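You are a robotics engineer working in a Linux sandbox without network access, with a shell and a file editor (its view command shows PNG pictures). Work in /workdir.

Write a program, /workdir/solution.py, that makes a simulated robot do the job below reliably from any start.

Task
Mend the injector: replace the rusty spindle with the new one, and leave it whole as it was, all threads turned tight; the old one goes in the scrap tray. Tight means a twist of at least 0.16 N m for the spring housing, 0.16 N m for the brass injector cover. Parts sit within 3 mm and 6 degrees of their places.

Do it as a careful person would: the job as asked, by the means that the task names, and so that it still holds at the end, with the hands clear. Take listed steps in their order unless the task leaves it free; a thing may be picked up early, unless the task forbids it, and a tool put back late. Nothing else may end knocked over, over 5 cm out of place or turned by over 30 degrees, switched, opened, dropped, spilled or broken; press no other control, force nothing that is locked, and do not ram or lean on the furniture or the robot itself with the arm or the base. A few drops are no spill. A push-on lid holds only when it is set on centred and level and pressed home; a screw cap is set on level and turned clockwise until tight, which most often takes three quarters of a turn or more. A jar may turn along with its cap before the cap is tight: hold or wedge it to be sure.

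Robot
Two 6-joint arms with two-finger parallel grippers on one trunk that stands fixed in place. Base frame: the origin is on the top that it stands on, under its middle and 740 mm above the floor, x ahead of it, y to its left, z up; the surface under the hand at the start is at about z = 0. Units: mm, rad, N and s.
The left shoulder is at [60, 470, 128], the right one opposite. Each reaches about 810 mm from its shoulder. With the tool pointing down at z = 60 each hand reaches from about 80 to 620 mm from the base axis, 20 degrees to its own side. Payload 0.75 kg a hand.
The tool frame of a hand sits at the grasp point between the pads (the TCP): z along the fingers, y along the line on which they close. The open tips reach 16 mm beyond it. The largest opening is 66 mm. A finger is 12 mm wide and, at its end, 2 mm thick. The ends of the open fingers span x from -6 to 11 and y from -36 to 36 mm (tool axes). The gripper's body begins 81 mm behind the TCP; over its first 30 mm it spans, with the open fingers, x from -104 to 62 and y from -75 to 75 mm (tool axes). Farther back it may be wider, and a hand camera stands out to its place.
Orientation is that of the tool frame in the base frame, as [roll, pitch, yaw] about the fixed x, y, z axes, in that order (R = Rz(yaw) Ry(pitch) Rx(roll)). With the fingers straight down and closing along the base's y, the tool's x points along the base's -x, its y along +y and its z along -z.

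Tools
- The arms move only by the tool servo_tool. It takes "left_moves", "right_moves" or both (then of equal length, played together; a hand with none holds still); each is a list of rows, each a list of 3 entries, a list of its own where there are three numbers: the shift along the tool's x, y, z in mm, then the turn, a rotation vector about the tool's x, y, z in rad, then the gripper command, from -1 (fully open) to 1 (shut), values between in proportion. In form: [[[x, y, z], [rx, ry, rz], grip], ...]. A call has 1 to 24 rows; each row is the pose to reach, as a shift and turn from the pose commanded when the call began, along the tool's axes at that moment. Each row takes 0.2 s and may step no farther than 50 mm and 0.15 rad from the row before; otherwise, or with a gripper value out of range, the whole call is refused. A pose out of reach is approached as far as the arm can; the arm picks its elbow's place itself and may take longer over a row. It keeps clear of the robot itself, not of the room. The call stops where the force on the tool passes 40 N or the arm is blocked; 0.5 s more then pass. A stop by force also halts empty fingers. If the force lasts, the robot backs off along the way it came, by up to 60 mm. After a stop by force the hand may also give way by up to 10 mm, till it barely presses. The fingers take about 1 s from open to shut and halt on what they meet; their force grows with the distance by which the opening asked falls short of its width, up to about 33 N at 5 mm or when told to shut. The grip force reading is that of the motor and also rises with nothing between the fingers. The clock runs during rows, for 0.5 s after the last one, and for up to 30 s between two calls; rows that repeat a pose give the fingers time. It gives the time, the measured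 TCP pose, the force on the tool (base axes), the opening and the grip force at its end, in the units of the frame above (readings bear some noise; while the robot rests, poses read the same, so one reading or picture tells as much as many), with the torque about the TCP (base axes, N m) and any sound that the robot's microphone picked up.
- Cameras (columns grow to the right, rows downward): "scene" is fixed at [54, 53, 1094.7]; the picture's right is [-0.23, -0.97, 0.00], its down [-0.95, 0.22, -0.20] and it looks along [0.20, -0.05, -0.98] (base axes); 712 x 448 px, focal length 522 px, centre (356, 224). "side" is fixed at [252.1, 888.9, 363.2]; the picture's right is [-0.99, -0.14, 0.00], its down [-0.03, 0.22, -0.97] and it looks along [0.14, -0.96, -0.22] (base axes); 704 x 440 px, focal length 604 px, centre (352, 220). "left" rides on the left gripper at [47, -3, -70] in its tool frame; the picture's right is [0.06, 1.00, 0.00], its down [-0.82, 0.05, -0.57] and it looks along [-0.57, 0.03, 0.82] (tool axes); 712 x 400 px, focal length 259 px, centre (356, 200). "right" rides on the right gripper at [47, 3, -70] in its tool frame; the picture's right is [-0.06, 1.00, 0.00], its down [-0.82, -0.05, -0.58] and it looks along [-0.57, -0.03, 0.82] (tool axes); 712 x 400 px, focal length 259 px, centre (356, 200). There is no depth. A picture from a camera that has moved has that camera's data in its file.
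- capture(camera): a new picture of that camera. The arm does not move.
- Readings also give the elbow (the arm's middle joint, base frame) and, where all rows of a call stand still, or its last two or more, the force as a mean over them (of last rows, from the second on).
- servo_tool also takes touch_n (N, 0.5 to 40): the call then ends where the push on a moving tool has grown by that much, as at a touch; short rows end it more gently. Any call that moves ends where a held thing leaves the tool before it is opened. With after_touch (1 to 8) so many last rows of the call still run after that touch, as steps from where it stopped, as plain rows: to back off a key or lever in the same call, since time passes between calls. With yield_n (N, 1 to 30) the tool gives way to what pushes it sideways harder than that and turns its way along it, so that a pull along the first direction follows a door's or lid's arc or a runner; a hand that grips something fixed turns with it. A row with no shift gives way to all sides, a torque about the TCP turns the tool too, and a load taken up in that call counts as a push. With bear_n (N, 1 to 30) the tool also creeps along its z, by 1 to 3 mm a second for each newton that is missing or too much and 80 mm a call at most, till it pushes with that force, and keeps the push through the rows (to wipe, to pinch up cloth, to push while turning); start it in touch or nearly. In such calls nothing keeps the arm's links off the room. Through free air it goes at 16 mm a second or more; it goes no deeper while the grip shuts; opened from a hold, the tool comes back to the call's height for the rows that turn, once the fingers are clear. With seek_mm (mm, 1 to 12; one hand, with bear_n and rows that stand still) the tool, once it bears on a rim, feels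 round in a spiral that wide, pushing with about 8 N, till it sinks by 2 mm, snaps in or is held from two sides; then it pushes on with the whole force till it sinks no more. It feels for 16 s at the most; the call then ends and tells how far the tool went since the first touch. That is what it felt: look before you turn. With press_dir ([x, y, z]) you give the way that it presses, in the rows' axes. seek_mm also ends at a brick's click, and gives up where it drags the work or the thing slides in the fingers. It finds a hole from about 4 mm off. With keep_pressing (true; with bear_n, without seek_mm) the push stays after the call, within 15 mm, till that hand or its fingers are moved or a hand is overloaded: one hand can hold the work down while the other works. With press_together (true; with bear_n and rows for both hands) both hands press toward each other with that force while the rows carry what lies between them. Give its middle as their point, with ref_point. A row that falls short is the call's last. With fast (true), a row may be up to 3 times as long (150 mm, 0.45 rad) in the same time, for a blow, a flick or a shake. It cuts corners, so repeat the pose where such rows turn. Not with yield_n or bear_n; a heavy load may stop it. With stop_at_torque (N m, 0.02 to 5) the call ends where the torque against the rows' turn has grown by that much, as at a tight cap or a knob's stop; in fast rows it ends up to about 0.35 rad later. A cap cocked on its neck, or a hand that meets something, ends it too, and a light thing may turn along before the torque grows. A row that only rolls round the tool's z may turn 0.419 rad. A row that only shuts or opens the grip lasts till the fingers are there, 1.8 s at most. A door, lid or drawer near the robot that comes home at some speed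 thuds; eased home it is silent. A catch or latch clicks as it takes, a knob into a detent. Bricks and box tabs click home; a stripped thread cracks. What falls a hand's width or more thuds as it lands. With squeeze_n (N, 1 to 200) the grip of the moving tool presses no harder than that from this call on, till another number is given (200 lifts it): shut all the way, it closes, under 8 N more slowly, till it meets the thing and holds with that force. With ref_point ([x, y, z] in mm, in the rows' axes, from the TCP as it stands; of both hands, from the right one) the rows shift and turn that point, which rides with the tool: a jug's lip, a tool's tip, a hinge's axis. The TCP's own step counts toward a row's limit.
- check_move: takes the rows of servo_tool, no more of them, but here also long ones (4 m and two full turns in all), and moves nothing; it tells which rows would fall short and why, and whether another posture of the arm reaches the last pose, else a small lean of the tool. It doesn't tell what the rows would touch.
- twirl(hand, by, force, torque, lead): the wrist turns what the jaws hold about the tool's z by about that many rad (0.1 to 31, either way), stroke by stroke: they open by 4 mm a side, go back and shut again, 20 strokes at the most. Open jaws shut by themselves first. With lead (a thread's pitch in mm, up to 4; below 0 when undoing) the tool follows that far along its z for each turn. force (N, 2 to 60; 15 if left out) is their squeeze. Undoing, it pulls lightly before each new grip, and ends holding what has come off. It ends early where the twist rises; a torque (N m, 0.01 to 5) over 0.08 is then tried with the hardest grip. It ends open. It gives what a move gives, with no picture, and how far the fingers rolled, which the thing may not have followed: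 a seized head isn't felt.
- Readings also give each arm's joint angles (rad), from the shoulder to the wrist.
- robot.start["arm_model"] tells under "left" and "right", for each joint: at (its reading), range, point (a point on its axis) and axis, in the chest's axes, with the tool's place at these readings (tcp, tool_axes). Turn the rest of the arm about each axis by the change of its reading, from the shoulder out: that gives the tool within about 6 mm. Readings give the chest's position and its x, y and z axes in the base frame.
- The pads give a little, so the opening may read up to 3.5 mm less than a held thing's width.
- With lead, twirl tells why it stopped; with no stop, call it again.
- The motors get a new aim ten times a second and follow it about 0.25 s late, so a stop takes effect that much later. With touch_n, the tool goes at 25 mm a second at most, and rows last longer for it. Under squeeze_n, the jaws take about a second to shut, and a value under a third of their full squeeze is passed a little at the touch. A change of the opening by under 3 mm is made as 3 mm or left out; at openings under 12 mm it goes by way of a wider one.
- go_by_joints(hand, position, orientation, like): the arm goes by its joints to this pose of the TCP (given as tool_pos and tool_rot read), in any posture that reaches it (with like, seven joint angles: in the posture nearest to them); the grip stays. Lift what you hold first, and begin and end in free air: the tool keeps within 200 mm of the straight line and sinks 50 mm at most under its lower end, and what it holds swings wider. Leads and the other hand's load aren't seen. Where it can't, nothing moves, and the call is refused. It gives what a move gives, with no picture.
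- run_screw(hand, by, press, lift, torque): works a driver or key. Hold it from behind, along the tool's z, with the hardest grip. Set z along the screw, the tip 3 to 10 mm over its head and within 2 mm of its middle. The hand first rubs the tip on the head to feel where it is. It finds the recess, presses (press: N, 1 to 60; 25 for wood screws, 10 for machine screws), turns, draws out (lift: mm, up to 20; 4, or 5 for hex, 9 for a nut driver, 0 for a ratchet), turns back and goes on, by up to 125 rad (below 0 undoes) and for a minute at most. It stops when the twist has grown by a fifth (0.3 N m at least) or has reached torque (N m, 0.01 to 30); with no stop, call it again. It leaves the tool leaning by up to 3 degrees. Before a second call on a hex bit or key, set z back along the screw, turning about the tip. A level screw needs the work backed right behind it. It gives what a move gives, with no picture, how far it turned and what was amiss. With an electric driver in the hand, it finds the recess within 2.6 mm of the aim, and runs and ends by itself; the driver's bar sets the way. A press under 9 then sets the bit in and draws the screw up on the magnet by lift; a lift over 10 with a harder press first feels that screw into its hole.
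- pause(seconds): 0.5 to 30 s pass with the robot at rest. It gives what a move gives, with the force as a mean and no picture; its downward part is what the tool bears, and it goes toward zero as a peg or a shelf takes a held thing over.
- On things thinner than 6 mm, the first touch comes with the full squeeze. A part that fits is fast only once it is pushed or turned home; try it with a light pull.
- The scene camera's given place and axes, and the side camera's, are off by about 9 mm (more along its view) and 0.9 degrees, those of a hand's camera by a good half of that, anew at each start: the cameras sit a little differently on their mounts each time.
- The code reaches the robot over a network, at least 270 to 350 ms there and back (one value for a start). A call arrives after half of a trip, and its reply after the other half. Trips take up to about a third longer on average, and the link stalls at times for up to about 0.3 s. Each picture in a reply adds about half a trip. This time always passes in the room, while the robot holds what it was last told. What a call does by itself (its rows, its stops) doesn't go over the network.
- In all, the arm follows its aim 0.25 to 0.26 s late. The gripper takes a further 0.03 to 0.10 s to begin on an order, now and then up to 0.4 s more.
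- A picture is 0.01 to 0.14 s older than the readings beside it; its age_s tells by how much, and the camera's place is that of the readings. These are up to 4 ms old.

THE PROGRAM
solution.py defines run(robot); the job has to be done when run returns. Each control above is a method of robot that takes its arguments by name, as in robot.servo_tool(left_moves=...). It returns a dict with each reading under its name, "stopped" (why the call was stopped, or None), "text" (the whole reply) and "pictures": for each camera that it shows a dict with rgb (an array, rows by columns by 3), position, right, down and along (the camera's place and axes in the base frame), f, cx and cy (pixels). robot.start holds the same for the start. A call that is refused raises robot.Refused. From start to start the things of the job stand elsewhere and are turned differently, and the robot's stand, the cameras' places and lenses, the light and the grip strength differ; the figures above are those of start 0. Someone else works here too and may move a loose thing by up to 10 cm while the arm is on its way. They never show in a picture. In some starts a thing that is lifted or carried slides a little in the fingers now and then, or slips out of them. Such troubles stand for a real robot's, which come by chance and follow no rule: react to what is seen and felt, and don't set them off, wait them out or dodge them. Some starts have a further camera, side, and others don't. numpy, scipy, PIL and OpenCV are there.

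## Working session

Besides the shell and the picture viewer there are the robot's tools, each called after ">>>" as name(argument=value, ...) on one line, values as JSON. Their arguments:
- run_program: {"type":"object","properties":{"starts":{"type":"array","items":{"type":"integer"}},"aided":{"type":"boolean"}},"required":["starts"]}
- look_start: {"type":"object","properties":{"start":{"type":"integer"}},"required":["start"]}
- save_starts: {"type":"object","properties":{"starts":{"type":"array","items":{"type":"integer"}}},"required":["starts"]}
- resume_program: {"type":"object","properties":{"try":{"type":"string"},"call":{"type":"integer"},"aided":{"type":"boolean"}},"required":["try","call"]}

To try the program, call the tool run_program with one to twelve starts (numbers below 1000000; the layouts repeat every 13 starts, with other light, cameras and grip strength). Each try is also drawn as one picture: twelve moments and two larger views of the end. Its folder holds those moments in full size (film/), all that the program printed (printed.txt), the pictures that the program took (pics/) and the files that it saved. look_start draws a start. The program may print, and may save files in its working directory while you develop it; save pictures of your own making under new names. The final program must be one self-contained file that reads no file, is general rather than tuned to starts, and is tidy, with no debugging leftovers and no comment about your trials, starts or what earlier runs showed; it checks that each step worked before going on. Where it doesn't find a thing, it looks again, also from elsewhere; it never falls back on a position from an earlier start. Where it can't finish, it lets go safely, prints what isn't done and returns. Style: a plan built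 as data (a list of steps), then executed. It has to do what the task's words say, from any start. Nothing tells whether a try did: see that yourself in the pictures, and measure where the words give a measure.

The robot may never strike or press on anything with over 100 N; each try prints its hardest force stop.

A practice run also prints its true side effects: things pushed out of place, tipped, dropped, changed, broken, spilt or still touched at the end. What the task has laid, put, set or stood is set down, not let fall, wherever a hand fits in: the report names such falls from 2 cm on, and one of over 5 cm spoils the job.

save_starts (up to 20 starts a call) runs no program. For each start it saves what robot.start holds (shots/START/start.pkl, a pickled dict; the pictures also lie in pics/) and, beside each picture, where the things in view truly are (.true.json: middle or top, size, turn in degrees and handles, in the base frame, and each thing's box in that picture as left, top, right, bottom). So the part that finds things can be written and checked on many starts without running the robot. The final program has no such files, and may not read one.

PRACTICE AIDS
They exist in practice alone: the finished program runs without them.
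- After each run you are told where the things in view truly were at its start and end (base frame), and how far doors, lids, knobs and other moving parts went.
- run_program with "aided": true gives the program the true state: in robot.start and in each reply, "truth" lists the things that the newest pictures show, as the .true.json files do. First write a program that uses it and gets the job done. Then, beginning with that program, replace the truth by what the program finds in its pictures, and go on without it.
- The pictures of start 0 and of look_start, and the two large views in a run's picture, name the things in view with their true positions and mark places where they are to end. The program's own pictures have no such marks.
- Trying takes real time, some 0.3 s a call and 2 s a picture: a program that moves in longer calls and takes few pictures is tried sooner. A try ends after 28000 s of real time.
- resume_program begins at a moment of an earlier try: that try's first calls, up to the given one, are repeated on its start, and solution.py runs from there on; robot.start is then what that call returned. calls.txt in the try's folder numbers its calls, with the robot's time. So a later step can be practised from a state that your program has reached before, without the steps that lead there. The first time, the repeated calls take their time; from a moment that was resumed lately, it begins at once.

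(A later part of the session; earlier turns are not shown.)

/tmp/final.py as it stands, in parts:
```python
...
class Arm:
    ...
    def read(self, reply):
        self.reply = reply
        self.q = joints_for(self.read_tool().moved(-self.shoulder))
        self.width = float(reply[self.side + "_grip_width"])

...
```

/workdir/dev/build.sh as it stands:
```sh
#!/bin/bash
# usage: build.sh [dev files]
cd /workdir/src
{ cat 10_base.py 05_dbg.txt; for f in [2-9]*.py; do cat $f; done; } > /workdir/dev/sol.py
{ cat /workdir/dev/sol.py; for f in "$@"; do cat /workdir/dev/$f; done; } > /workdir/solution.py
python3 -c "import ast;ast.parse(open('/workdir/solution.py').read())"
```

```bash
cd /workdir; cat src/50_find.py; python3 dev/final.py; python3 -m pyflakes solution.py 2>&1 | head; grep -n -i "truth\|pickle\|open(\|trace\b\|debug\|start [0-9]\|trial" solution.py
```

```text
# ---------------------------------------------------------------- finding things

LIKELY, SEEN, SURE, CERTAIN = 0.38, 0.45, 0.53, 0.6  # how much of an outline has to lie on edges


def is_upright(pose):
    return pose.axis[2] > 0.995


def is_lying(pose):
    return abs(pose.axis[2]) <= 0.995


def is_toppled(part, pose):
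    return part.stands_firm and not is_upright(pose)


def fit_resting(thing, pose, views, solids, slack, rounds=7):
    """Fit a thing that rests near the given pose, within about slack mm."""
    size = length(thing.shape.points - [0, 0, thing.height / 2]).max()
    freedom = [slack, slack, 0.7 if len(views) > 1 else 0.1, 0, 0, 0]
    if is_lying(pose):
        freedom[4:] = 0.02 * (len(views) > 1), slack / size
    elif not isinstance(thing, Part):
        freedom[5] = slack / size
    frame = Pose(thing.middle(pose), about_z(np.arctan2(pose.axis[1], pose.axis[0])))
    return fit_outline(thing.shape, pose, views, solids, frame, freedom, rounds)


def fit_askew(part, pose, views, solids):
    """Fit a part that hangs in about the given pose."""
    freedom = (2, 2, 2, 0.12, 0.12, 0)
    return fit_outline(part.shape, pose, views, solids, Pose(part.middle(pose), pose.R), freedom)


def tint_shown(thing, pose, views, solids):
    """The share of the thing's core that has its tint in the views."""
    places = pose.outer(thing.core)
    shown = weight = 0.0
    for view in views:
        pixels = view.project(places)
        free = sample(view.clear, pixels) * ~solids.hide(places, view.camera.p)
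        shown, weight = shown + free @ view.tinted(thing.tint, sample(view.rgb, pixels)), weight + free.sum()
    return shown / (weight + 1)


def is_possible(thing, pose, solids):
    """A part cannot be inside another thing, unless it is up on the injector."""
    middle = thing.middle(pose)
    return not isinstance(thing, Part) or middle[2] > 60 or solids.distance(middle) > 0


def tinted_poses(thing, rests, views, solids, centre, radius, count=30):
    """Resting poses around a centre where the views agree best on the thing's tint."""
    size, corner = (int(2 * radius / thing.cell),) * 2, np.asarray(centre[:2], float) - radius
    images = [np.uint8(np.dstack([view.tinted(thing.tint, view.rgb), view.clear])
                       * (50 + 150 * view.uncovered(solids, 0))[..., None]) for view in views]
    layers, found = {}, []
    for rest in rests:
        score = 0
        for x, y, z in np.round(rest.outer(thing.core) / thing.cell).astype(int):
            if z not in layers:
                total = sum(view.plan_view(image * view.uncovered(solids, z * thing.cell)[..., None],
                                           corner, size, thing.cell, z * thing.cell) / np.float32(200)
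                            for view, image in zip(views, images))
                layers[z] = total[..., 0] / (total[..., 1] + 0.5)
            score = score + np.roll(layers[z], (-y, -x), (0, 1)) / len(thing.core)
        score = cv2.blur(score, (3, 3))
        score -= cv2.blur(score, (31, 31))
        peaks = np.argwhere((score == cv2.dilate(score, np.ones((7, 7)))) & (score > 0.04))
        found += [(score[v, u], rest.moved(np.r_[corner + thing.cell * np.array([u, v]), 0])) for v, u in peaks]
    chosen = []
    for _, pose in sorted(found, key=lambda item: -item[0]):
        alike = [other for other in chosen if is_upright(other) == is_upright(pose)
                 and length(thing.middle(pose) - thing.middle(other)) < 8 * thing.cell]
        if (len(alike) < 6 and all(length(turn_of(pose.R @ other.R.T)) > 0.4 for other in alike)
                and is_possible(thing, pose, solids)):
            chosen.append(pose)
        if len(chosen) == count:
            break
    return chosen


def edged_poses(thing, rests, views, solids, places, count=4):
    """Of the resting poses, moved to any of the places, those that lie best on the edges in the nearest views."""
    middle = places.mean(0)
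    nearest = sorted(views, key=lambda view: length(view.camera.p - middle))[:4]
    found = []
    for rest in rests:
        score, extent = np.zeros(len(places)), 20
        for view in nearest:
            points, _, normals = traced(thing.shape, rest.moved(middle), view, solids)
            some = slice(None, None, len(points) // 50 + 1)
            pixels = view.project(rest.outer(points[some]) + places[:, None])
            score += view.edge_strength(pixels, normals[some], 2.0).sum(1)
            extent += pixels.shape[1]
        found.append((score.max() / extent, rest.moved(places[score.argmax()])))
    return [pose for _, pose in sorted(found, key=lambda item: -item[0])[:count]]


def best_of(thing, guesses, views, solids):
    """How well the views show a thing near one of the guesses, and its pose there."""
    def merit(fit):
        tinted = min(1.0, 0.4 + 3 * tint_shown(thing, fit.pose, views, solids))
        return fit.evidence * tinted * is_possible(thing, fit.pose, solids)

    fits = []
    for pose in guesses:
        clearest = sorted(views, key=lambda view: -len(traced(thing.shape, pose, view, solids)[0])
                          / length(view.camera.p - pose.p))
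        fits.append(fit_resting(thing, pose, clearest[:4], solids, 1.5 * thing.cell, rounds=3))
    fits = [fit_resting(thing, fit.pose, views, solids, thing.cell) for fit in sorted(fits, key=merit)[-3:]]
    trace("search", thing.name, [(thing.middle(f.pose).round().tolist(), round(f.support, 2), round(float(merit(f)), 2)) for f in fits])
    return max(((merit(fit), fit.pose) for fit in fits), key=lambda item: item[0], default=(0.0, None))


def knurl_shown(part, pose, views, solids):
    """How ribbed the views show the band of a threaded part that should be knurled."""
    band, ribs = pose.outer(part.knurl), [0.0]
    normals = unit(part.knurl[0] * [1, 1, 0]) @ pose.R.T
    for view in views:
        pixels = view.project(band)
        shades = np.log(sample(view.rgb, pixels).mean((0, 2)) + 25)
        seen = (sample(view.clear, pixels) * ~solids.hide(band, view.camera.p)).all(0)
        seen &= (normals * unit(view.camera.p - band[0])).sum(1) > 0.2
        bends = np.abs(2 * shades - np.roll(shades, 2) - np.roll(shades, -2))
        ribs += list(bends[np.roll(seen, 5) & np.roll(seen, -5)])
    return np.median(ribs)


def bare_places(views, centre, radius=400, cell=2.0):
    """Points around a centre with bare bench all round them: only there do two views show the same grain."""
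    size, corner = (int(2 * radius / cell),) * 2, np.asarray(centre[:2], float) - radius
    grains = []
    for view in views:
        grey = np.log(cv2.cvtColor(view.rgb, cv2.COLOR_RGB2GRAY) + np.float32(20))
        flat = view.plan_view(cv2.GaussianBlur(grey, (0, 0), 0.7), corner, size, cell)
        grain = cv2.GaussianBlur(flat, (0, 0), 1.0) - cv2.GaussianBlur(flat, (0, 0), 4.0)
        usable = cv2.erode(view.plan_view(view.clear, corner, size, cell), np.ones((17, 17)))
        grains.append((view.camera.p, grain, usable / np.sqrt(cv2.blur(grain * grain, (13, 13)) + 1e-5)))
    agreement = np.zeros(size, np.float32)
    for (eye_a, grain_a, weight_a), (eye_b, grain_b, weight_b) in itertools.combinations(grains, 2):
        if length(eye_a - eye_b) > 80:
            agreement = np.maximum(agreement, cv2.blur(grain_a * grain_b, (13, 13)) * weight_a * weight_b)
    room = cv2.distanceTransform(cv2.medianBlur((agreement > 0.75).astype(np.uint8), 7), cv2.DIST_L2, 5) * cell
    rows, columns = np.nonzero(room[::5, ::5] > 25)
    return np.c_[corner + 5 * cell * np.c_[columns, rows], np.zeros(len(rows))], room[::5, ::5][rows, columns]

unused def run
1974 lines
python3.13: No module named pyflakes
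393:    trials = grid(*[spread(2.2, gap / max(s, 1e-6)) for s in sway])
397:    columns = np.clip(np.round(trials @ slopes[keep].T) + reach, 0, 2 * reach).astype(int)
398:    scaled = trials[np.argmax(strengths[keep, columns].mean(1) - 0.004 * (trials ** 2).sum(1))]
```

```bash
cd /workdir; sed -i 's/\btrials\b/tries/g' src/25_fit.py; sed -i 's/\btries\b/guesses/g' src/25_fit.py; grep -n "guesses" src/25_fit.py; python3 dev/final.py; python3 -c "
import ast;ast.parse(open('/workdir/solution.py').read())"; sed -n 1,30p solution.py; md5sum solution.py; cp solution.py dev/final_v9.py
```

```text
100:    guesses = grid(*[spread(2.2, gap / max(s, 1e-6)) for s in sway])
104:    columns = np.clip(np.round(guesses @ slopes[keep].T) + reach, 0, 2 * reach).astype(int)
105:    scaled = guesses[np.argmax(strengths[keep, columns].mean(1) - 0.004 * (guesses ** 2).sum(1))]
unused def run
1974 lines
"""Replace the rusty spindle of the injector with the new one.

The arm first calibrates itself and its hand camera on the grain of the bench.  Every part is then
found, measured in the hand and checked in its place by fitting its outline to hand pictures.
Units are mm, rad, N and s; the bench top is z = 0.
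"""
import itertools
from contextlib import suppress
from dataclasses import dataclass, replace
from functools import cached_property, lru_cache

import cv2
import numpy as np
from scipy.optimize import least_squares
from scipy.spatial import ConvexHull
from scipy.spatial.transform import Rotation


class Trouble(Exception):
    """A step did not work out; the message tells why."""


class FellShort(Trouble):
    """The robot did not let an arm go all the way."""


# ---------------------------------------------------------------- geometry

EX, EY, EZ = np.eye(3)
DOWN = np.diag([-1.0, 1.0, -1.0])
20fa1621a8e6598cd828dc88b328a3f8  solution.py
```

>>> run_program(starts=[1001,1002,1003,1004,1005,1006,1007])

```text
start 1001: the program ran to its end; ended at 1345 s after 634 calls; force stops 0; side effects: none; picture: runs/047_start1001/film.png
truly, at the start (base frame, mm): new spindle middle [286.0, 129.0, 38.0], turned 158.0 degrees; brass injector cover middle [340.0, 200.0, 114.0], turned -90.0 degrees; scrap tray top [430.0, -20.0, 4.0], turned -90.0 degrees; leaflet middle [664.0, 179.0, 133.0], turned -107.0 degrees
truly, at the end (base frame, mm): new spindle middle [340.0, 200.0, 102.0], turned 98.0 degrees; brass injector cover middle [340.0, 200.0, 114.0], turned -65.0 degrees; rusty spindle middle [431.0, -18.0, 14.0], turned -27.0 degrees; scrap tray top [430.0, -20.0, 4.0], turned -90.0 degrees; steel wear strip middle [163.0, 680.0, 6.0], turned -102.0 degrees
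The injector is mended.

start 1002: the program ran to its end; ended at 1312 s after 617 calls; force stops 0; side effects: none; picture: runs/047_start1002/film.png
truly, at the start (base frame, mm): new spindle middle [268.0, 126.0, 38.0], turned -62.0 degrees; brass injector cover middle [240.0, 200.0, 114.0], turned -90.0 degrees; scrap tray top [330.0, -20.0, 4.0], turned -90.0 degrees; leaflet middle [450.0, 304.0, 133.0], turned -76.0 degrees; wax tin middle [627.0, -411.0, 23.0], turned -83.0 degrees
truly, at the end (base frame, mm): new spindle middle [240.0, 200.0, 102.0], turned -62.0 degrees; brass injector cover middle [240.0, 200.0, 114.0], turned -58.0 degrees; rusty spindle middle [333.0, -20.0, 14.0], turned -156.0 degrees; scrap tray top [330.0, -20.0, 4.0], turned -90.0 degrees; leaflet middle [450.0, 304.0, 133.0], turned -76.0 degrees
The injector is mended.

start 1003: the program ran to its end; ended at 1407 s after 658 calls; force stops 0; side effects: none; picture: runs/047_start1003/film.png
truly, at the start (base frame, mm): new spindle middle [109.0, 123.0, 38.0], turned 124.0 degrees; brass injector cover middle [140.0, 200.0, 114.0], turned -90.0 degrees; scrap tray top [230.0, -20.0, 4.0], turned -90.0 degrees; leaflet middle [436.0, 284.0, 133.0], turned -82.0 degrees; wax tin middle [527.0, -411.0, 23.0], turned -83.0 degrees; carton middle [540.0, -290.0, 45.0], turned -90.0 degrees; carton middle [526.0, 730.0, 23.0], turned -85.0 degrees
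truly, at the end (base frame, mm): new spindle middle [140.0, 200.0, 102.0], turned 140.0 degrees; brass injector cover middle [140.0, 200.0, 114.0], turned -62.0 degrees; rusty spindle middle [233.0, -17.0, 14.0], turned -86.0 degrees; scrap tray top [230.0, -20.0, 4.0], turned -90.0 degrees; wax tin middle [527.0, -411.0, 23.0], turned -83.0 degrees; leaflet middle [436.0, 284.0, 133.0], turned -82.0 degrees; carton middle [540.0, -290.0, 45.0], turned -90.0 degrees
The injector is mended.

start 1004: the program ran to its end; ended at 1334 s after 644 calls; force stops 0; side effects: none; picture: runs/047_start1004/film.png
truly, at the start (base frame, mm): new spindle middle [156.0, 72.0, 38.0], turned 33.0 degrees; brass injector cover middle [140.0, 150.0, 114.0], turned -90.0 degrees; scrap tray top [230.0, -70.0, 4.0], turned -90.0 degrees; leaflet middle [386.0, 277.0, 133.0], turned -105.0 degrees; wax tin middle [527.0, -461.0, 23.0], turned -83.0 degrees; carton middle [540.0, -340.0, 45.0], turned -90.0 degrees; carton middle [526.0, 680.0, 23.0], turned -85.0 degrees
truly, at the end (base frame, mm): brass injector cover middle [140.0, 150.0, 114.0], turned -111.0 degrees; rusty spindle middle [223.0, -59.0, 14.0], turned -176.0 degrees; scrap tray top [230.0, -70.0, 4.0], turned -90.0 degrees; leaflet middle [386.0, 277.0, 133.0], turned -105.0 degrees; wax tin middle [527.0, -461.0, 23.0], turned -83.0 degrees; carton middle [540.0, -340.0, 45.0], turned -90.0 degrees
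Trouble in the step 'unscrew the spring housing and set it aside': there is no clear way for the left arm
The injector is mended.

start 1005: the program ran to its end; ended at 1436 s after 662 calls; force stops 0; side effects: none; picture: runs/047_start1005/film.png
truly, at the start (base frame, mm): new spindle middle [142.0, 124.0, 38.0], turned -27.0 degrees; brass injector cover middle [140.0, 200.0, 114.0], turned -90.0 degrees; scrap tray top [230.0, -20.0, 4.0], turned -90.0 degrees; leaflet middle [320.0, 292.0, 133.0], turned -78.0 degrees; wax tin middle [527.0, -411.0, 23.0], turned -83.0 degrees; carton middle [540.0, -290.0, 45.0], turned -90.0 degrees
truly, at the end (base frame, mm): new spindle middle [140.0, 200.0, 102.0], turned -43.0 degrees; brass injector cover middle [140.0, 200.0, 114.0], turned 100.0 degrees; rusty spindle middle [238.0, -19.0, 14.0], turned 104.0 degrees; scrap tray top [230.0, -20.0, 4.0], turned -90.0 degrees; leaflet middle [320.0, 292.0, 133.0], turned -78.0 degrees; wax tin middle [527.0, -411.0, 23.0], turned -83.0 degrees; carton middle [540.0, -290.0, 45.0], turned -90.0 degrees
The injector is mended.

start 1006: the program ran to its end; ended at 1347 s after 640 calls; force stops 0; side effects: none; picture: runs/047_start1006/film.png
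truly, at the start (base frame, mm): new spindle middle [173.0, 71.0, 38.0], turned -168.0 degrees; brass injector cover middle [240.0, 200.0, 114.0], turned -90.0 degrees; scrap tray top [330.0, -20.0, 4.0], turned -90.0 degrees; leaflet middle [478.0, 310.0, 133.0], turned -77.0 degrees; wax tin middle [627.0, -411.0, 23.0], turned -83.0 degrees
truly, at the end (base frame, mm): new spindle middle [240.0, 200.0, 102.0], turned -112.0 degrees; brass injector cover middle [240.0, 200.0, 114.0], turned -76.0 degrees; rusty spindle middle [328.0, -14.0, 14.0], turned -42.0 degrees; scrap tray top [330.0, -20.0, 4.0], turned -90.0 degrees; leaflet middle [478.0, 310.0, 133.0], turned -77.0 degrees; wax tin middle [627.0, -411.0, 23.0], turned -83.0 degrees
The injector is mended.

start 1007: the program ran to its end; ended at 1498 s after 698 calls; force stops 0; side effects: none; picture: runs/047_start1007/film.png
truly, at the start (base frame, mm): new spindle middle [96.0, -139.0, 10.0], turned 114.0 degrees; brass injector cover middle [240.0, 200.0, 114.0], turned -90.0 degrees; scrap tray top [315.0, 52.0, 4.0], turned 72.0 degrees; leaflet middle [552.0, 183.0, 133.0], turned -85.0 degrees
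truly, at the end (base frame, mm): new spindle middle [240.0, 200.0, 102.0], turned -89.0 degrees; brass injector cover middle [240.0, 200.0, 114.0], turned -58.0 degrees; rusty spindle middle [323.0, 52.0, 14.0], turned 121.0 degrees; scrap tray top [315.0, 52.0, 4.0], turned 72.0 degrees
The injector is mended.
```

View /workdir/runs/047_start1004/film.png

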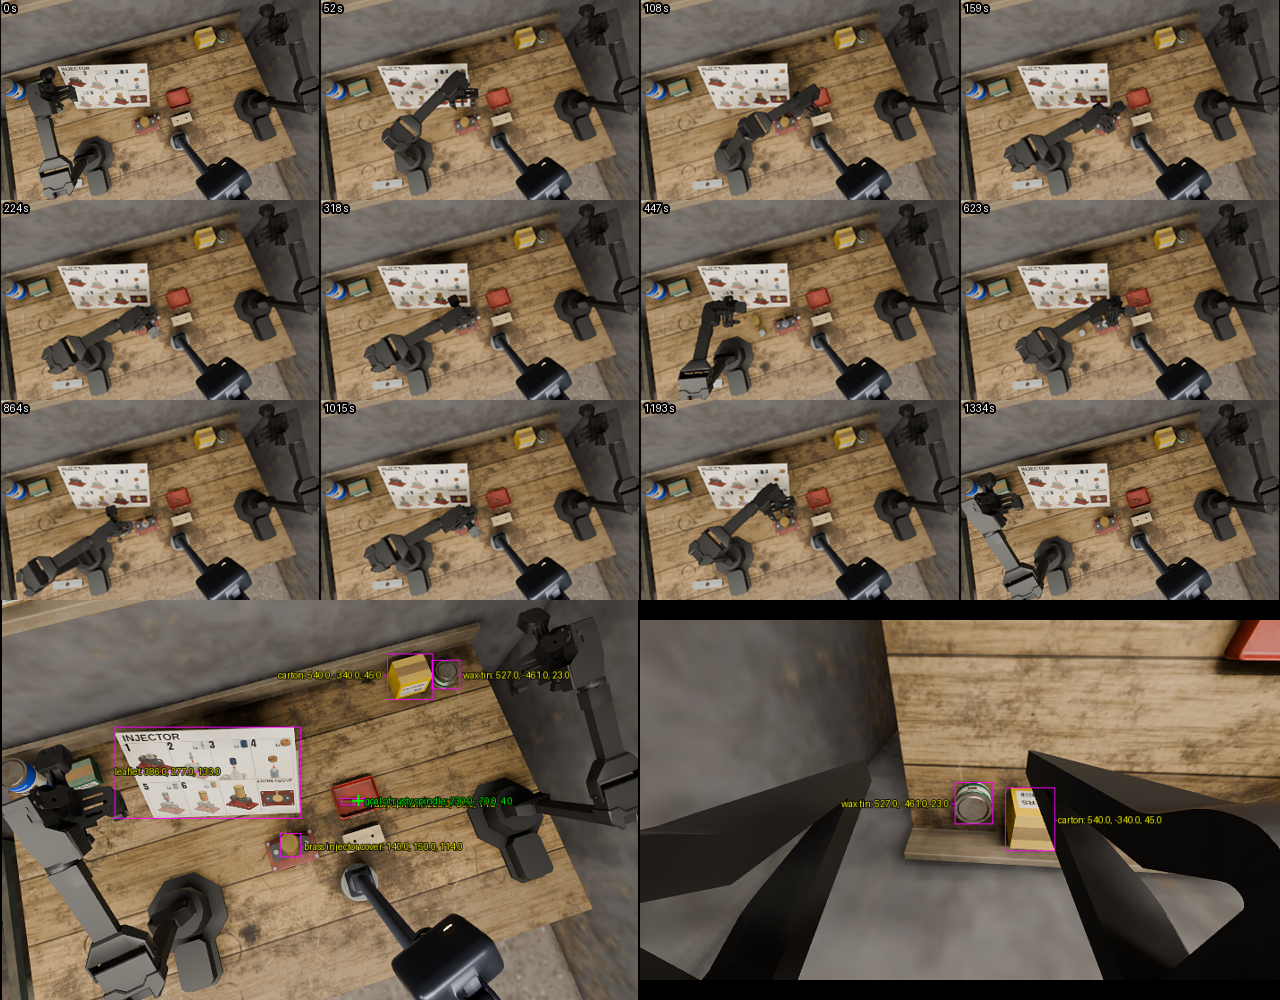

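```bash
cd /workdir/runs/047_start1004; ls; ls film; ls pics | wc -l; ls pics | tail -12; cat printed.txt
```

```text
calls.txt
film
film.png
pics
printed.txt
solution.py
00_0s.png
01_52s.png
02_108s.png
03_159s.png
04_224s.png
05_318s.png
06_447s.png
07_623s.png
08_864s.png
09_1015s.png
10_1193s.png
11_1334s.png
320
643_left.json
643_left.png
647_left.json
647_left.png
649_left.json
649_left.png
693_left.json
693_left.png
695_left.json
695_left.png
698_left.json
698_left.png
Trouble in the step 'unscrew the spring housing and set it aside': there is no clear way for the left arm
The injector is mended.
```

```bash
cd /workdir/runs/047_start1004; python3 - <<'EOF'
import cv2,glob,numpy as np,os
F=sorted(glob.glob('pics/*_left.png'),key=lambda f:int(os.path.basename(f).split('_')[0]))
n=len(F); sel=F[int(n*0.5):][::max(1,(n-int(n*0.5))//24)][:27]
ims=[]
for f in sel:
    im=cv2.imread(f)[::-1,::-1][40:360,156:556].copy(); cv2.putText(im,os.path.basename(f),(4,16),0,0.55,(0,255,255),2); ims.append(cv2.resize(im,(280,224)))
while len(ims)%7: ims.append(np.zeros_like(ims[0]))
cv2.imwrite('/workdir/m0.png',np.vstack([np.hstack(ims[i:i+7]) for i in range(0,len(ims),7)]))
EOF
```

```text
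(no output)
```

View /workdir/m0.png

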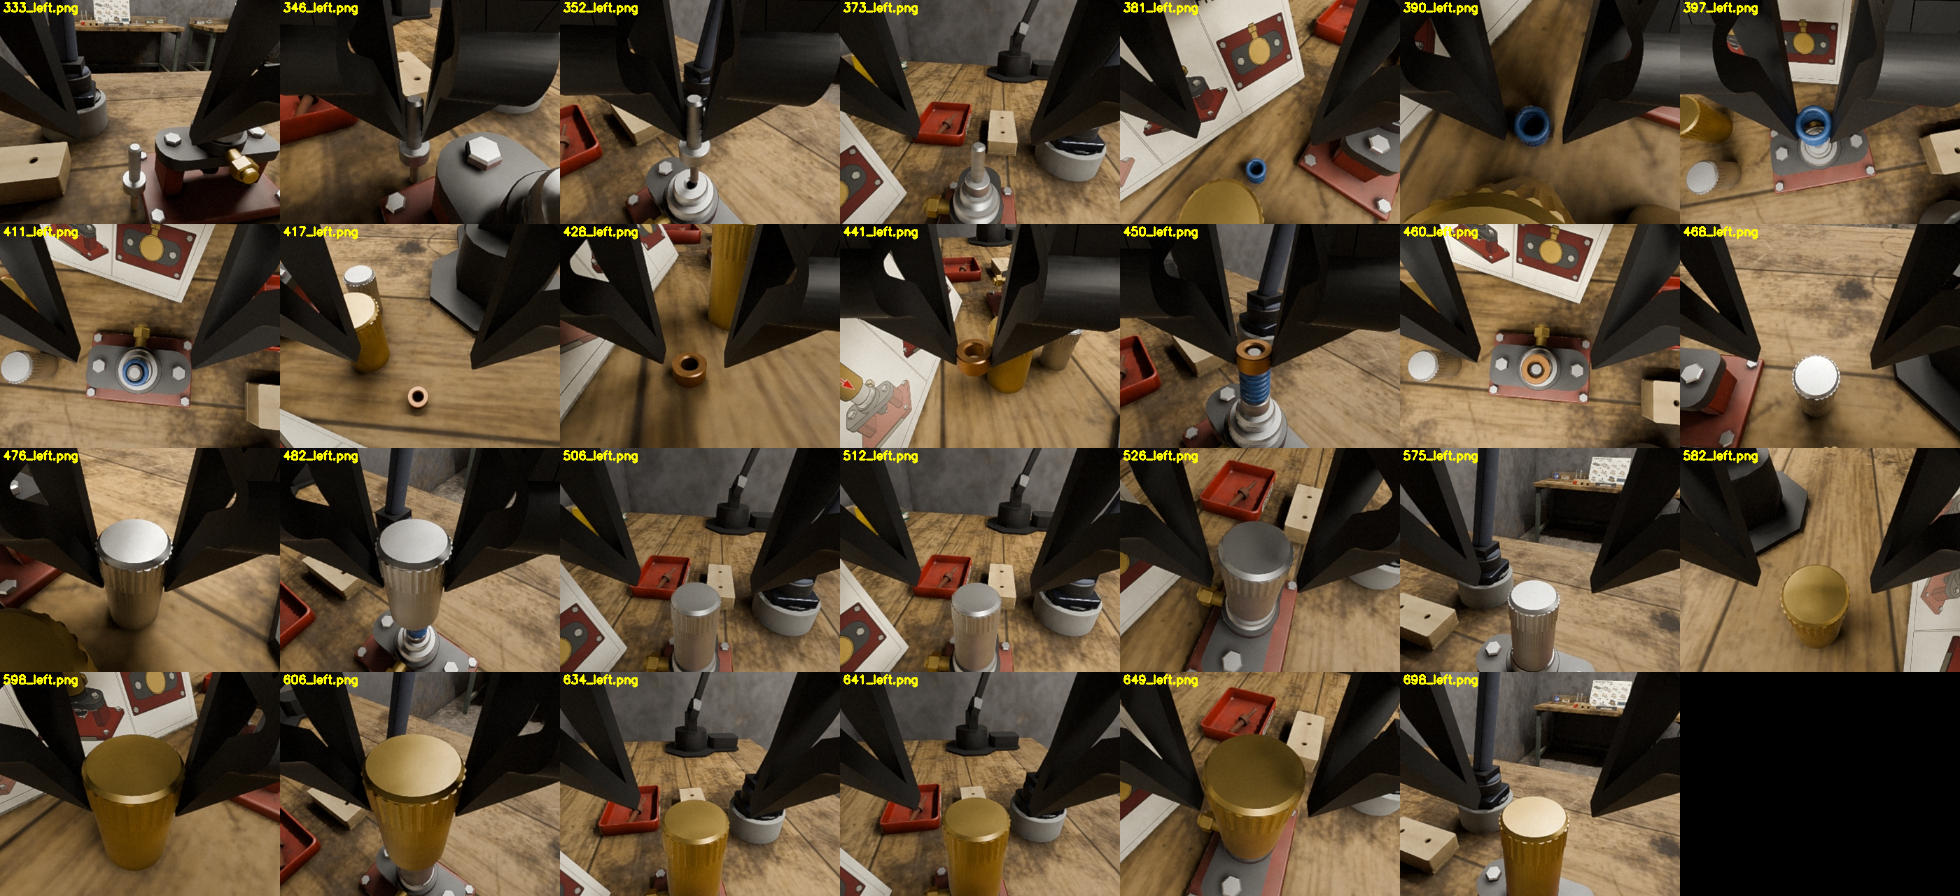

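>>> run_program(starts=[1008,1009,1010,1011,1012,1013])

```text
start 1008: the program ran to its end; ended at 1367 s after 636 calls; force stops 0; side effects: none; picture: runs/048_start1008/film.png
truly, at the start (base frame, mm): new spindle middle [191.0, 186.0, 38.0], turned 100.0 degrees; brass injector cover middle [140.0, 200.0, 114.0], turned -90.0 degrees; scrap tray top [230.0, -20.0, 4.0], turned -90.0 degrees; leaflet middle [470.0, 165.0, 133.0], turned -87.0 degrees; wax tin middle [527.0, -411.0, 23.0], turned -83.0 degrees; carton middle [540.0, -290.0, 45.0], turned -90.0 degrees
truly, at the end (base frame, mm): new spindle middle [140.0, 200.0, 102.0], turned 119.0 degrees; brass injector cover middle [140.0, 200.0, 114.0], turned -59.0 degrees; rusty spindle middle [236.0, -19.0, 14.0], turned 164.0 degrees; scrap tray top [230.0, -20.0, 4.0], turned -90.0 degrees; wax tin middle [527.0, -411.0, 23.0], turned -83.0 degrees; carton middle [540.0, -290.0, 45.0], turned -90.0 degrees
The injector is mended.

start 1009: the program ran to its end; ended at 1311 s after 609 calls; force stops 0; side effects: none; picture: runs/048_start1009/film.png
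truly, at the start (base frame, mm): new spindle middle [134.0, 44.0, 38.0], turned 53.0 degrees; brass injector cover middle [190.0, 200.0, 114.0], turned -90.0 degrees; scrap tray top [280.0, -20.0, 4.0], turned -90.0 degrees; leaflet middle [408.0, 287.0, 133.0], turned -95.0 degrees; wax tin middle [577.0, -411.0, 23.0], turned -83.0 degrees; carton middle [590.0, -290.0, 45.0], turned -90.0 degrees
truly, at the end (base frame, mm): new spindle middle [190.0, 200.0, 102.0], turned 128.0 degrees; brass injector cover middle [190.0, 200.0, 114.0], turned -56.0 degrees; rusty spindle middle [282.0, -16.0, 14.0], turned -173.0 degrees; scrap tray top [280.0, -20.0, 4.0], turned -90.0 degrees; leaflet middle [408.0, 287.0, 133.0], turned -95.0 degrees; wax tin middle [577.0, -411.0, 23.0], turned -83.0 degrees; carton middle [590.0, -290.0, 45.0], turned -90.0 degrees
The injector is mended.

start 1010: the program ran to its end; ended at 1365 s after 641 calls; force stops 0; side effects: none; picture: runs/048_start1010/film.png
truly, at the start (base frame, mm): new spindle middle [134.0, 45.0, 38.0], turned -152.0 degrees; brass injector cover middle [240.0, 200.0, 114.0], turned -90.0 degrees; scrap tray top [330.0, -20.0, 4.0], turned -90.0 degrees; leaflet middle [454.0, 294.0, 133.0], turned -79.0 degrees; wax tin middle [627.0, -411.0, 23.0], turned -83.0 degrees
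truly, at the end (base frame, mm): new spindle middle [240.0, 200.0, 102.0], turned -76.0 degrees; brass injector cover middle [240.0, 200.0, 114.0], turned -61.0 degrees; rusty spindle middle [322.0, -15.0, 14.0], turned -136.0 degrees; scrap tray top [330.0, -20.0, 4.0], turned -90.0 degrees; leaflet middle [454.0, 294.0, 133.0], turned -79.0 degrees; wax tin middle [627.0, -411.0, 23.0], turned -83.0 degrees
The injector is mended.

start 1011: the program ran to its end; ended at 1338 s after 627 calls; force stops 0; side effects: none; picture: runs/048_start1011/film.png
truly, at the start (base frame, mm): new spindle middle [184.0, 276.0, 38.0], turned 72.0 degrees; brass injector cover middle [190.0, 200.0, 114.0], turned -90.0 degrees; scrap tray top [280.0, -20.0, 4.0], turned -90.0 degrees; leaflet middle [531.0, 187.0, 133.0], turned -83.0 degrees; wax tin middle [577.0, -411.0, 23.0], turned -83.0 degrees; carton middle [590.0, -290.0, 45.0], turned -90.0 degrees
truly, at the end (base frame, mm): new spindle middle [190.0, 200.0, 102.0], turned 89.0 degrees; brass injector cover middle [190.0, 200.0, 114.0], turned -57.0 degrees; rusty spindle middle [282.0, -14.0, 14.0], turned -163.0 degrees; scrap tray top [280.0, -20.0, 4.0], turned -90.0 degrees; wax tin middle [577.0, -411.0, 23.0], turned -83.0 degrees; carton middle [590.0, -290.0, 45.0], turned -90.0 degrees
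The injector is mended.

start 1012: the program ran to its end; ended at 1372 s after 647 calls; force stops 0; side effects: none; picture: runs/048_start1012/film.png
truly, at the start (base frame, mm): new spindle middle [242.0, 69.0, 10.0], turned 172.0 degrees; brass injector cover middle [240.0, 200.0, 114.0], turned -90.0 degrees; scrap tray top [330.0, -20.0, 4.0], turned -90.0 degrees; leaflet middle [465.0, 301.0, 133.0], turned -83.0 degrees; wax tin middle [627.0, -411.0, 23.0], turned -83.0 degrees
truly, at the end (base frame, mm): new spindle middle [240.0, 200.0, 102.0], turned 27.0 degrees; brass injector cover middle [240.0, 200.0, 114.0], turned -62.0 degrees; rusty spindle middle [338.0, -18.0, 14.0], turned 179.0 degrees; scrap tray top [330.0, -20.0, 4.0], turned -90.0 degrees; leaflet middle [465.0, 301.0, 133.0], turned -83.0 degrees; wax tin middle [627.0, -411.0, 23.0], turned -83.0 degrees
The injector is mended.

start 1013: the program ran to its end; ended at 1525 s after 716 calls; force stops 0; side effects: none; picture: runs/048_start1013/film.png
truly, at the start (base frame, mm): new spindle middle [146.0, 56.0, 10.0], turned -104.0 degrees; brass injector cover middle [340.0, 200.0, 114.0], turned -90.0 degrees; scrap tray top [430.0, -20.0, 4.0], turned -90.0 degrees; leaflet middle [633.0, 289.0, 133.0], turned -74.0 degrees; steel wear strip middle [163.0, 680.0, 6.0], turned -102.0 degrees
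truly, at the end (base frame, mm): new spindle middle [340.0, 200.0, 102.0], turned -33.0 degrees; brass injector cover middle [340.0, 200.0, 114.0], turned -64.0 degrees; rusty spindle middle [435.0, -12.0, 14.0], turned -21.0 degrees; scrap tray top [430.0, -20.0, 4.0], turned -90.0 degrees; steel wear strip middle [163.0, 680.0, 6.0], turned -102.0 degrees
The injector is mended.
```

```bash
cd /workdir; python3 - <<'EOF'
import cv2,glob,numpy as np,os
ims=[]
for d in sorted(glob.glob('runs/04[78]_start*')):
    F=sorted(glob.glob(d+'/pics/*_left.png'),key=lambda f:int(os.path.basename(f).split('_')[0]))
    a=cv2.resize(cv2.imread(sorted(glob.glob(d+'/film/*.png'))[-1]),(384,240))
    b=cv2.resize(cv2.imread(F[-2])[::-1,::-1][:,156:556].copy(),(240,240))
    im=np.hstack([a,b]); cv2.putText(im,d[-4:],(4,18),0,0.6,(0,255,255),2); ims.append(im)
while len(ims)%3: ims.append(np.zeros_like(ims[0]))
cv2.imwrite('/workdir/m0.png',np.vstack([np.hstack(ims[i:i+3]) for i in range(0,len(ims),3)]))
EOF
cd dev; ./build.sh log.py
```

```text
(no output)
```

View /workdir/m0.png

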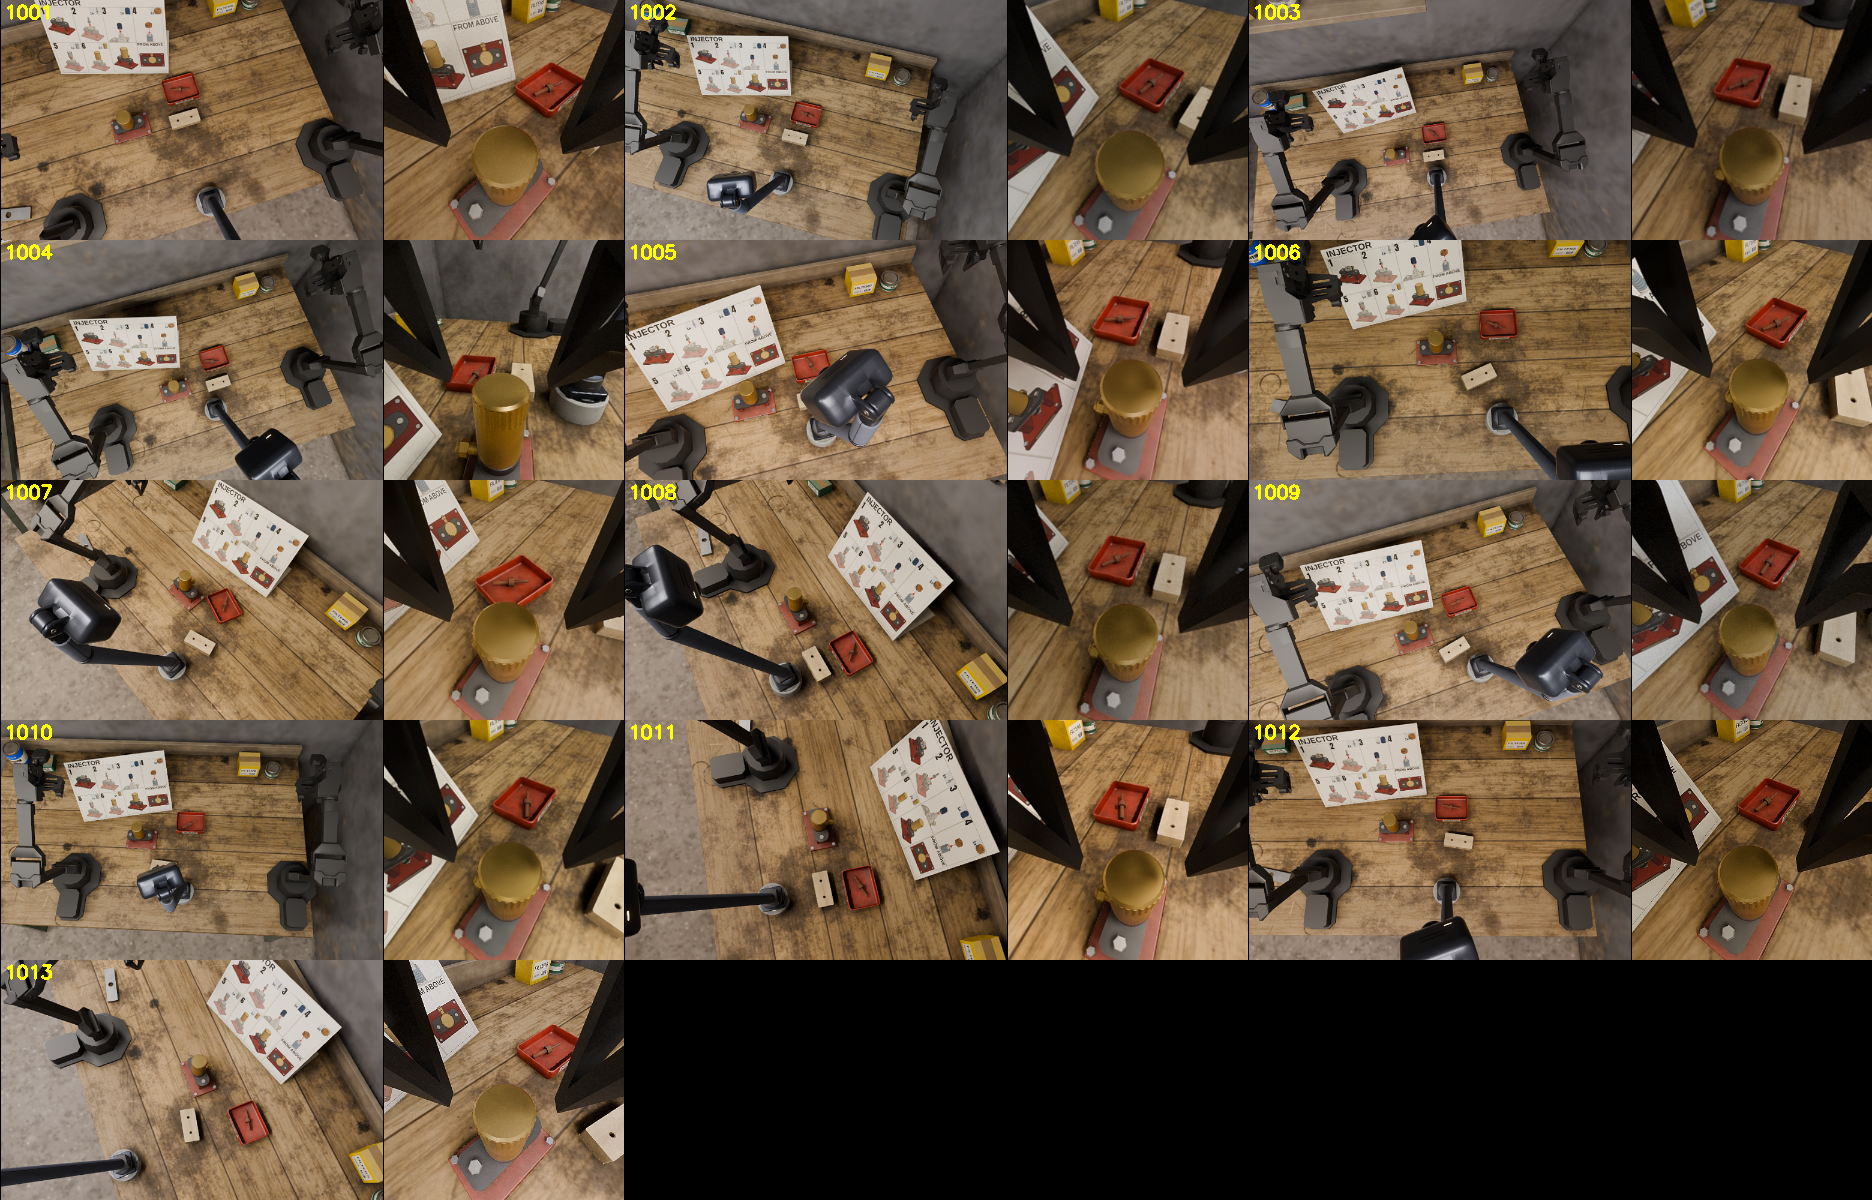

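>>> run_program(starts=[1004,2005,2018,2006,2004,2009,2014,2013,2012], aided=true)

```text
start 1004: the program ran to its end; ended at 1341 s after 632 calls; force stops 0; side effects: none; picture: runs/049_start1004/film.png
truly, at the start (base frame, mm): new spindle middle [156.0, 72.0, 38.0], turned 33.0 degrees; brass injector cover middle [140.0, 150.0, 114.0], turned -90.0 degrees; scrap tray top [230.0, -70.0, 4.0], turned -90.0 degrees; leaflet middle [386.0, 277.0, 133.0], turned -105.0 degrees; wax tin middle [527.0, -461.0, 23.0], turned -83.0 degrees; carton middle [540.0, -340.0, 45.0], turned -90.0 degrees; carton middle [526.0, 680.0, 23.0], turned -85.0 degrees
truly, at the end (base frame, mm): brass injector cover middle [140.0, 150.0, 114.0], turned -106.0 degrees; rusty spindle middle [231.0, -61.0, 14.0], turned 172.0 degrees; scrap tray top [230.0, -70.0, 4.0], turned -90.0 degrees; leaflet middle [386.0, 277.0, 133.0], turned -105.0 degrees; wax tin middle [527.0, -461.0, 23.0], turned -83.0 degrees; carton middle [540.0, -340.0, 45.0], turned -90.0 degrees
The injector is mended.

start 2005: the program ran to its end; ended at 1323 s after 631 calls; force stops 0; side effects: none; picture: runs/049_start2005/film.png
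truly, at the start (base frame, mm): new spindle middle [156.0, 72.0, 38.0], turned 33.0 degrees; brass injector cover middle [140.0, 150.0, 114.0], turned -90.0 degrees; scrap tray top [230.0, -70.0, 4.0], turned -90.0 degrees; leaflet middle [386.0, 277.0, 133.0], turned -105.0 degrees; wax tin middle [527.0, -461.0, 23.0], turned -83.0 degrees; carton middle [540.0, -340.0, 45.0], turned -90.0 degrees; carton middle [526.0, 680.0, 23.0], turned -85.0 degrees
truly, at the end (base frame, mm): new spindle middle [140.0, 150.0, 102.0], turned 17.0 degrees; brass injector cover middle [140.0, 150.0, 114.0], turned -126.0 degrees; rusty spindle middle [229.0, -62.0, 14.0], turned 172.0 degrees; scrap tray top [230.0, -70.0, 4.0], turned -90.0 degrees; leaflet middle [386.0, 277.0, 133.0], turned -105.0 degrees; wax tin middle [527.0, -461.0, 23.0], turned -83.0 degrees; carton middle [540.0, -340.0, 45.0], turned -90.0 degrees
The injector is mended.

start 2018: the program ran to its end; ended at 1301 s after 627 calls; force stops 0; side effects: none; picture: runs/049_start2018/film.png
truly, at the start (base frame, mm): new spindle middle [156.0, 72.0, 38.0], turned 33.0 degrees; brass injector cover middle [140.0, 150.0, 114.0], turned -90.0 degrees; scrap tray top [230.0, -70.0, 4.0], turned -90.0 degrees; leaflet middle [386.0, 277.0, 133.0], turned -105.0 degrees; wax tin middle [527.0, -461.0, 23.0], turned -83.0 degrees; carton middle [540.0, -340.0, 45.0], turned -90.0 degrees
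truly, at the end (base frame, mm): new spindle middle [140.0, 150.0, 102.0], turned 18.0 degrees; brass injector cover middle [140.0, 150.0, 114.0], turned -109.0 degrees; rusty spindle middle [231.0, -63.0, 14.0], turned 172.0 degrees; scrap tray top [230.0, -70.0, 4.0], turned -90.0 degrees; leaflet middle [386.0, 277.0, 133.0], turned -105.0 degrees; wax tin middle [527.0, -461.0, 23.0], turned -83.0 degrees; carton middle [540.0, -340.0, 45.0], turned -90.0 degrees
The injector is mended.

start 2006: the program ran to its end; ended at 1450 s after 667 calls; force stops 0; side effects: none; picture: runs/049_start2006/film.png
truly, at the start (base frame, mm): new spindle middle [142.0, 124.0, 38.0], turned -27.0 degrees; brass injector cover middle [140.0, 200.0, 114.0], turned -90.0 degrees; scrap tray top [230.0, -20.0, 4.0], turned -90.0 degrees; leaflet middle [320.0, 292.0, 133.0], turned -78.0 degrees; wax tin middle [527.0, -411.0, 23.0], turned -83.0 degrees; carton middle [540.0, -290.0, 45.0], turned -90.0 degrees
truly, at the end (base frame, mm): new spindle middle [140.0, 200.0, 102.0], turned -43.0 degrees; brass injector cover middle [140.0, 200.0, 114.0], turned -97.0 degrees; rusty spindle middle [238.0, -15.0, 14.0], turned 106.0 degrees; scrap tray top [230.0, -20.0, 4.0], turned -90.0 degrees; leaflet middle [320.0, 292.0, 133.0], turned -78.0 degrees; wax tin middle [527.0, -411.0, 23.0], turned -83.0 degrees; carton middle [540.0, -290.0, 45.0], turned -90.0 degrees
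Trouble in the step 'fit the spring housing': the spring housing is no longer there
The injector is mended.

start 2004: the program ran to its end; ended at 1365 s after 649 calls; force stops 0; side effects: none; picture: runs/049_start2004/film.png
truly, at the start (base frame, mm): new spindle middle [109.0, 123.0, 38.0], turned 124.0 degrees; brass injector cover middle [140.0, 200.0, 114.0], turned -90.0 degrees; scrap tray top [230.0, -20.0, 4.0], turned -90.0 degrees; leaflet middle [436.0, 284.0, 133.0], turned -82.0 degrees; wax tin middle [527.0, -411.0, 23.0], turned -83.0 degrees; carton middle [540.0, -290.0, 45.0], turned -90.0 degrees
truly, at the end (base frame, mm): new spindle middle [140.0, 200.0, 102.0], turned 139.0 degrees; brass injector cover middle [140.0, 200.0, 114.0], turned -60.0 degrees; rusty spindle middle [234.0, -21.0, 14.0], turned 177.0 degrees; scrap tray top [230.0, -20.0, 4.0], turned -90.0 degrees; wax tin middle [527.0, -411.0, 23.0], turned -83.0 degrees; leaflet middle [436.0, 284.0, 133.0], turned -82.0 degrees; carton middle [540.0, -290.0, 45.0], turned -90.0 degrees
The injector is mended.

start 2009: the program ran to its end; ended at 1368 s after 635 calls; force stops 0; side effects: none; picture: runs/049_start2009/film.png
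truly, at the start (base frame, mm): new spindle middle [191.0, 186.0, 38.0], turned 100.0 degrees; brass injector cover middle [140.0, 200.0, 114.0], turned -90.0 degrees; scrap tray top [230.0, -20.0, 4.0], turned -90.0 degrees; leaflet middle [470.0, 165.0, 133.0], turned -87.0 degrees; wax tin middle [527.0, -411.0, 23.0], turned -83.0 degrees; carton middle [540.0, -290.0, 45.0], turned -90.0 degrees
truly, at the end (base frame, mm): new spindle middle [140.0, 200.0, 102.0], turned 119.0 degrees; brass injector cover middle [140.0, 200.0, 114.0], turned -60.0 degrees; rusty spindle middle [241.0, -16.0, 14.0], turned 171.0 degrees; scrap tray top [230.0, -20.0, 4.0], turned -90.0 degrees; wax tin middle [527.0, -411.0, 23.0], turned -83.0 degrees; carton middle [540.0, -290.0, 45.0], turned -90.0 degrees
The injector is mended.

start 2014: the program ran to its end; ended at 1472 s after 709 calls; force stops 0; side effects: none; picture: runs/049_start2014/film.png
truly, at the start (base frame, mm): new spindle middle [146.0, 56.0, 10.0], turned -104.0 degrees; brass injector cover middle [340.0, 200.0, 114.0], turned -90.0 degrees; scrap tray top [430.0, -20.0, 4.0], turned -90.0 degrees; spindle block middle [244.0, 43.0, 15.0], turned -102.0 degrees; leaflet middle [633.0, 289.0, 133.0], turned -74.0 degrees
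truly, at the end (base frame, mm): new spindle middle [340.0, 200.0, 102.0], turned -31.0 degrees; brass injector cover middle [340.0, 200.0, 114.0], turned -77.0 degrees; rusty spindle middle [433.0, -13.0, 14.0], turned -21.0 degrees; scrap tray top [430.0, -20.0, 4.0], turned -90.0 degrees; steel wear strip middle [163.0, 680.0, 6.0], turned -102.0 degrees
The injector is mended.

start 2013: the program ran to its end; ended at 1368 s after 644 calls; force stops 0; side effects: none; picture: runs/049_start2013/film.png
truly, at the start (base frame, mm): new spindle middle [242.0, 69.0, 10.0], turned 172.0 degrees; brass injector cover middle [240.0, 200.0, 114.0], turned -90.0 degrees; scrap tray top [330.0, -20.0, 4.0], turned -90.0 degrees; leaflet middle [465.0, 301.0, 133.0], turned -83.0 degrees; wax tin middle [627.0, -411.0, 23.0], turned -83.0 degrees
truly, at the end (base frame, mm): new spindle middle [240.0, 200.0, 102.0], turned 26.0 degrees; brass injector cover middle [240.0, 200.0, 114.0], turned -76.0 degrees; rusty spindle middle [340.0, -14.0, 14.0], turned -164.0 degrees; scrap tray top [330.0, -20.0, 4.0], turned -90.0 degrees; leaflet middle [465.0, 301.0, 133.0], turned -83.0 degrees; wax tin middle [627.0, -411.0, 23.0], turned -83.0 degrees
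The injector is mended.

start 2012: the program ran to its end; ended at 1313 s after 635 calls; force stops 0; side effects: none; picture: runs/049_start2012/film.png
truly, at the start (base frame, mm): new spindle middle [184.0, 276.0, 38.0], turned 72.0 degrees; brass injector cover middle [190.0, 200.0, 114.0], turned -90.0 degrees; scrap tray top [280.0, -20.0, 4.0], turned -90.0 degrees; leaflet middle [531.0, 187.0, 133.0], turned -83.0 degrees; wax tin middle [577.0, -411.0, 23.0], turned -83.0 degrees; carton middle [590.0, -290.0, 45.0], turned -90.0 degrees
truly, at the end (base frame, mm): new spindle middle [190.0, 200.0, 102.0], turned 89.0 degrees; brass injector cover middle [190.0, 200.0, 114.0], turned -65.0 degrees; rusty spindle middle [275.0, -15.0, 14.0], turned -178.0 degrees; scrap tray top [280.0, -20.0, 4.0], turned -90.0 degrees; wax tin middle [577.0, -411.0, 23.0], turned -83.0 degrees; carton middle [590.0, -290.0, 45.0], turned -90.0 degrees
The injector is mended.
```

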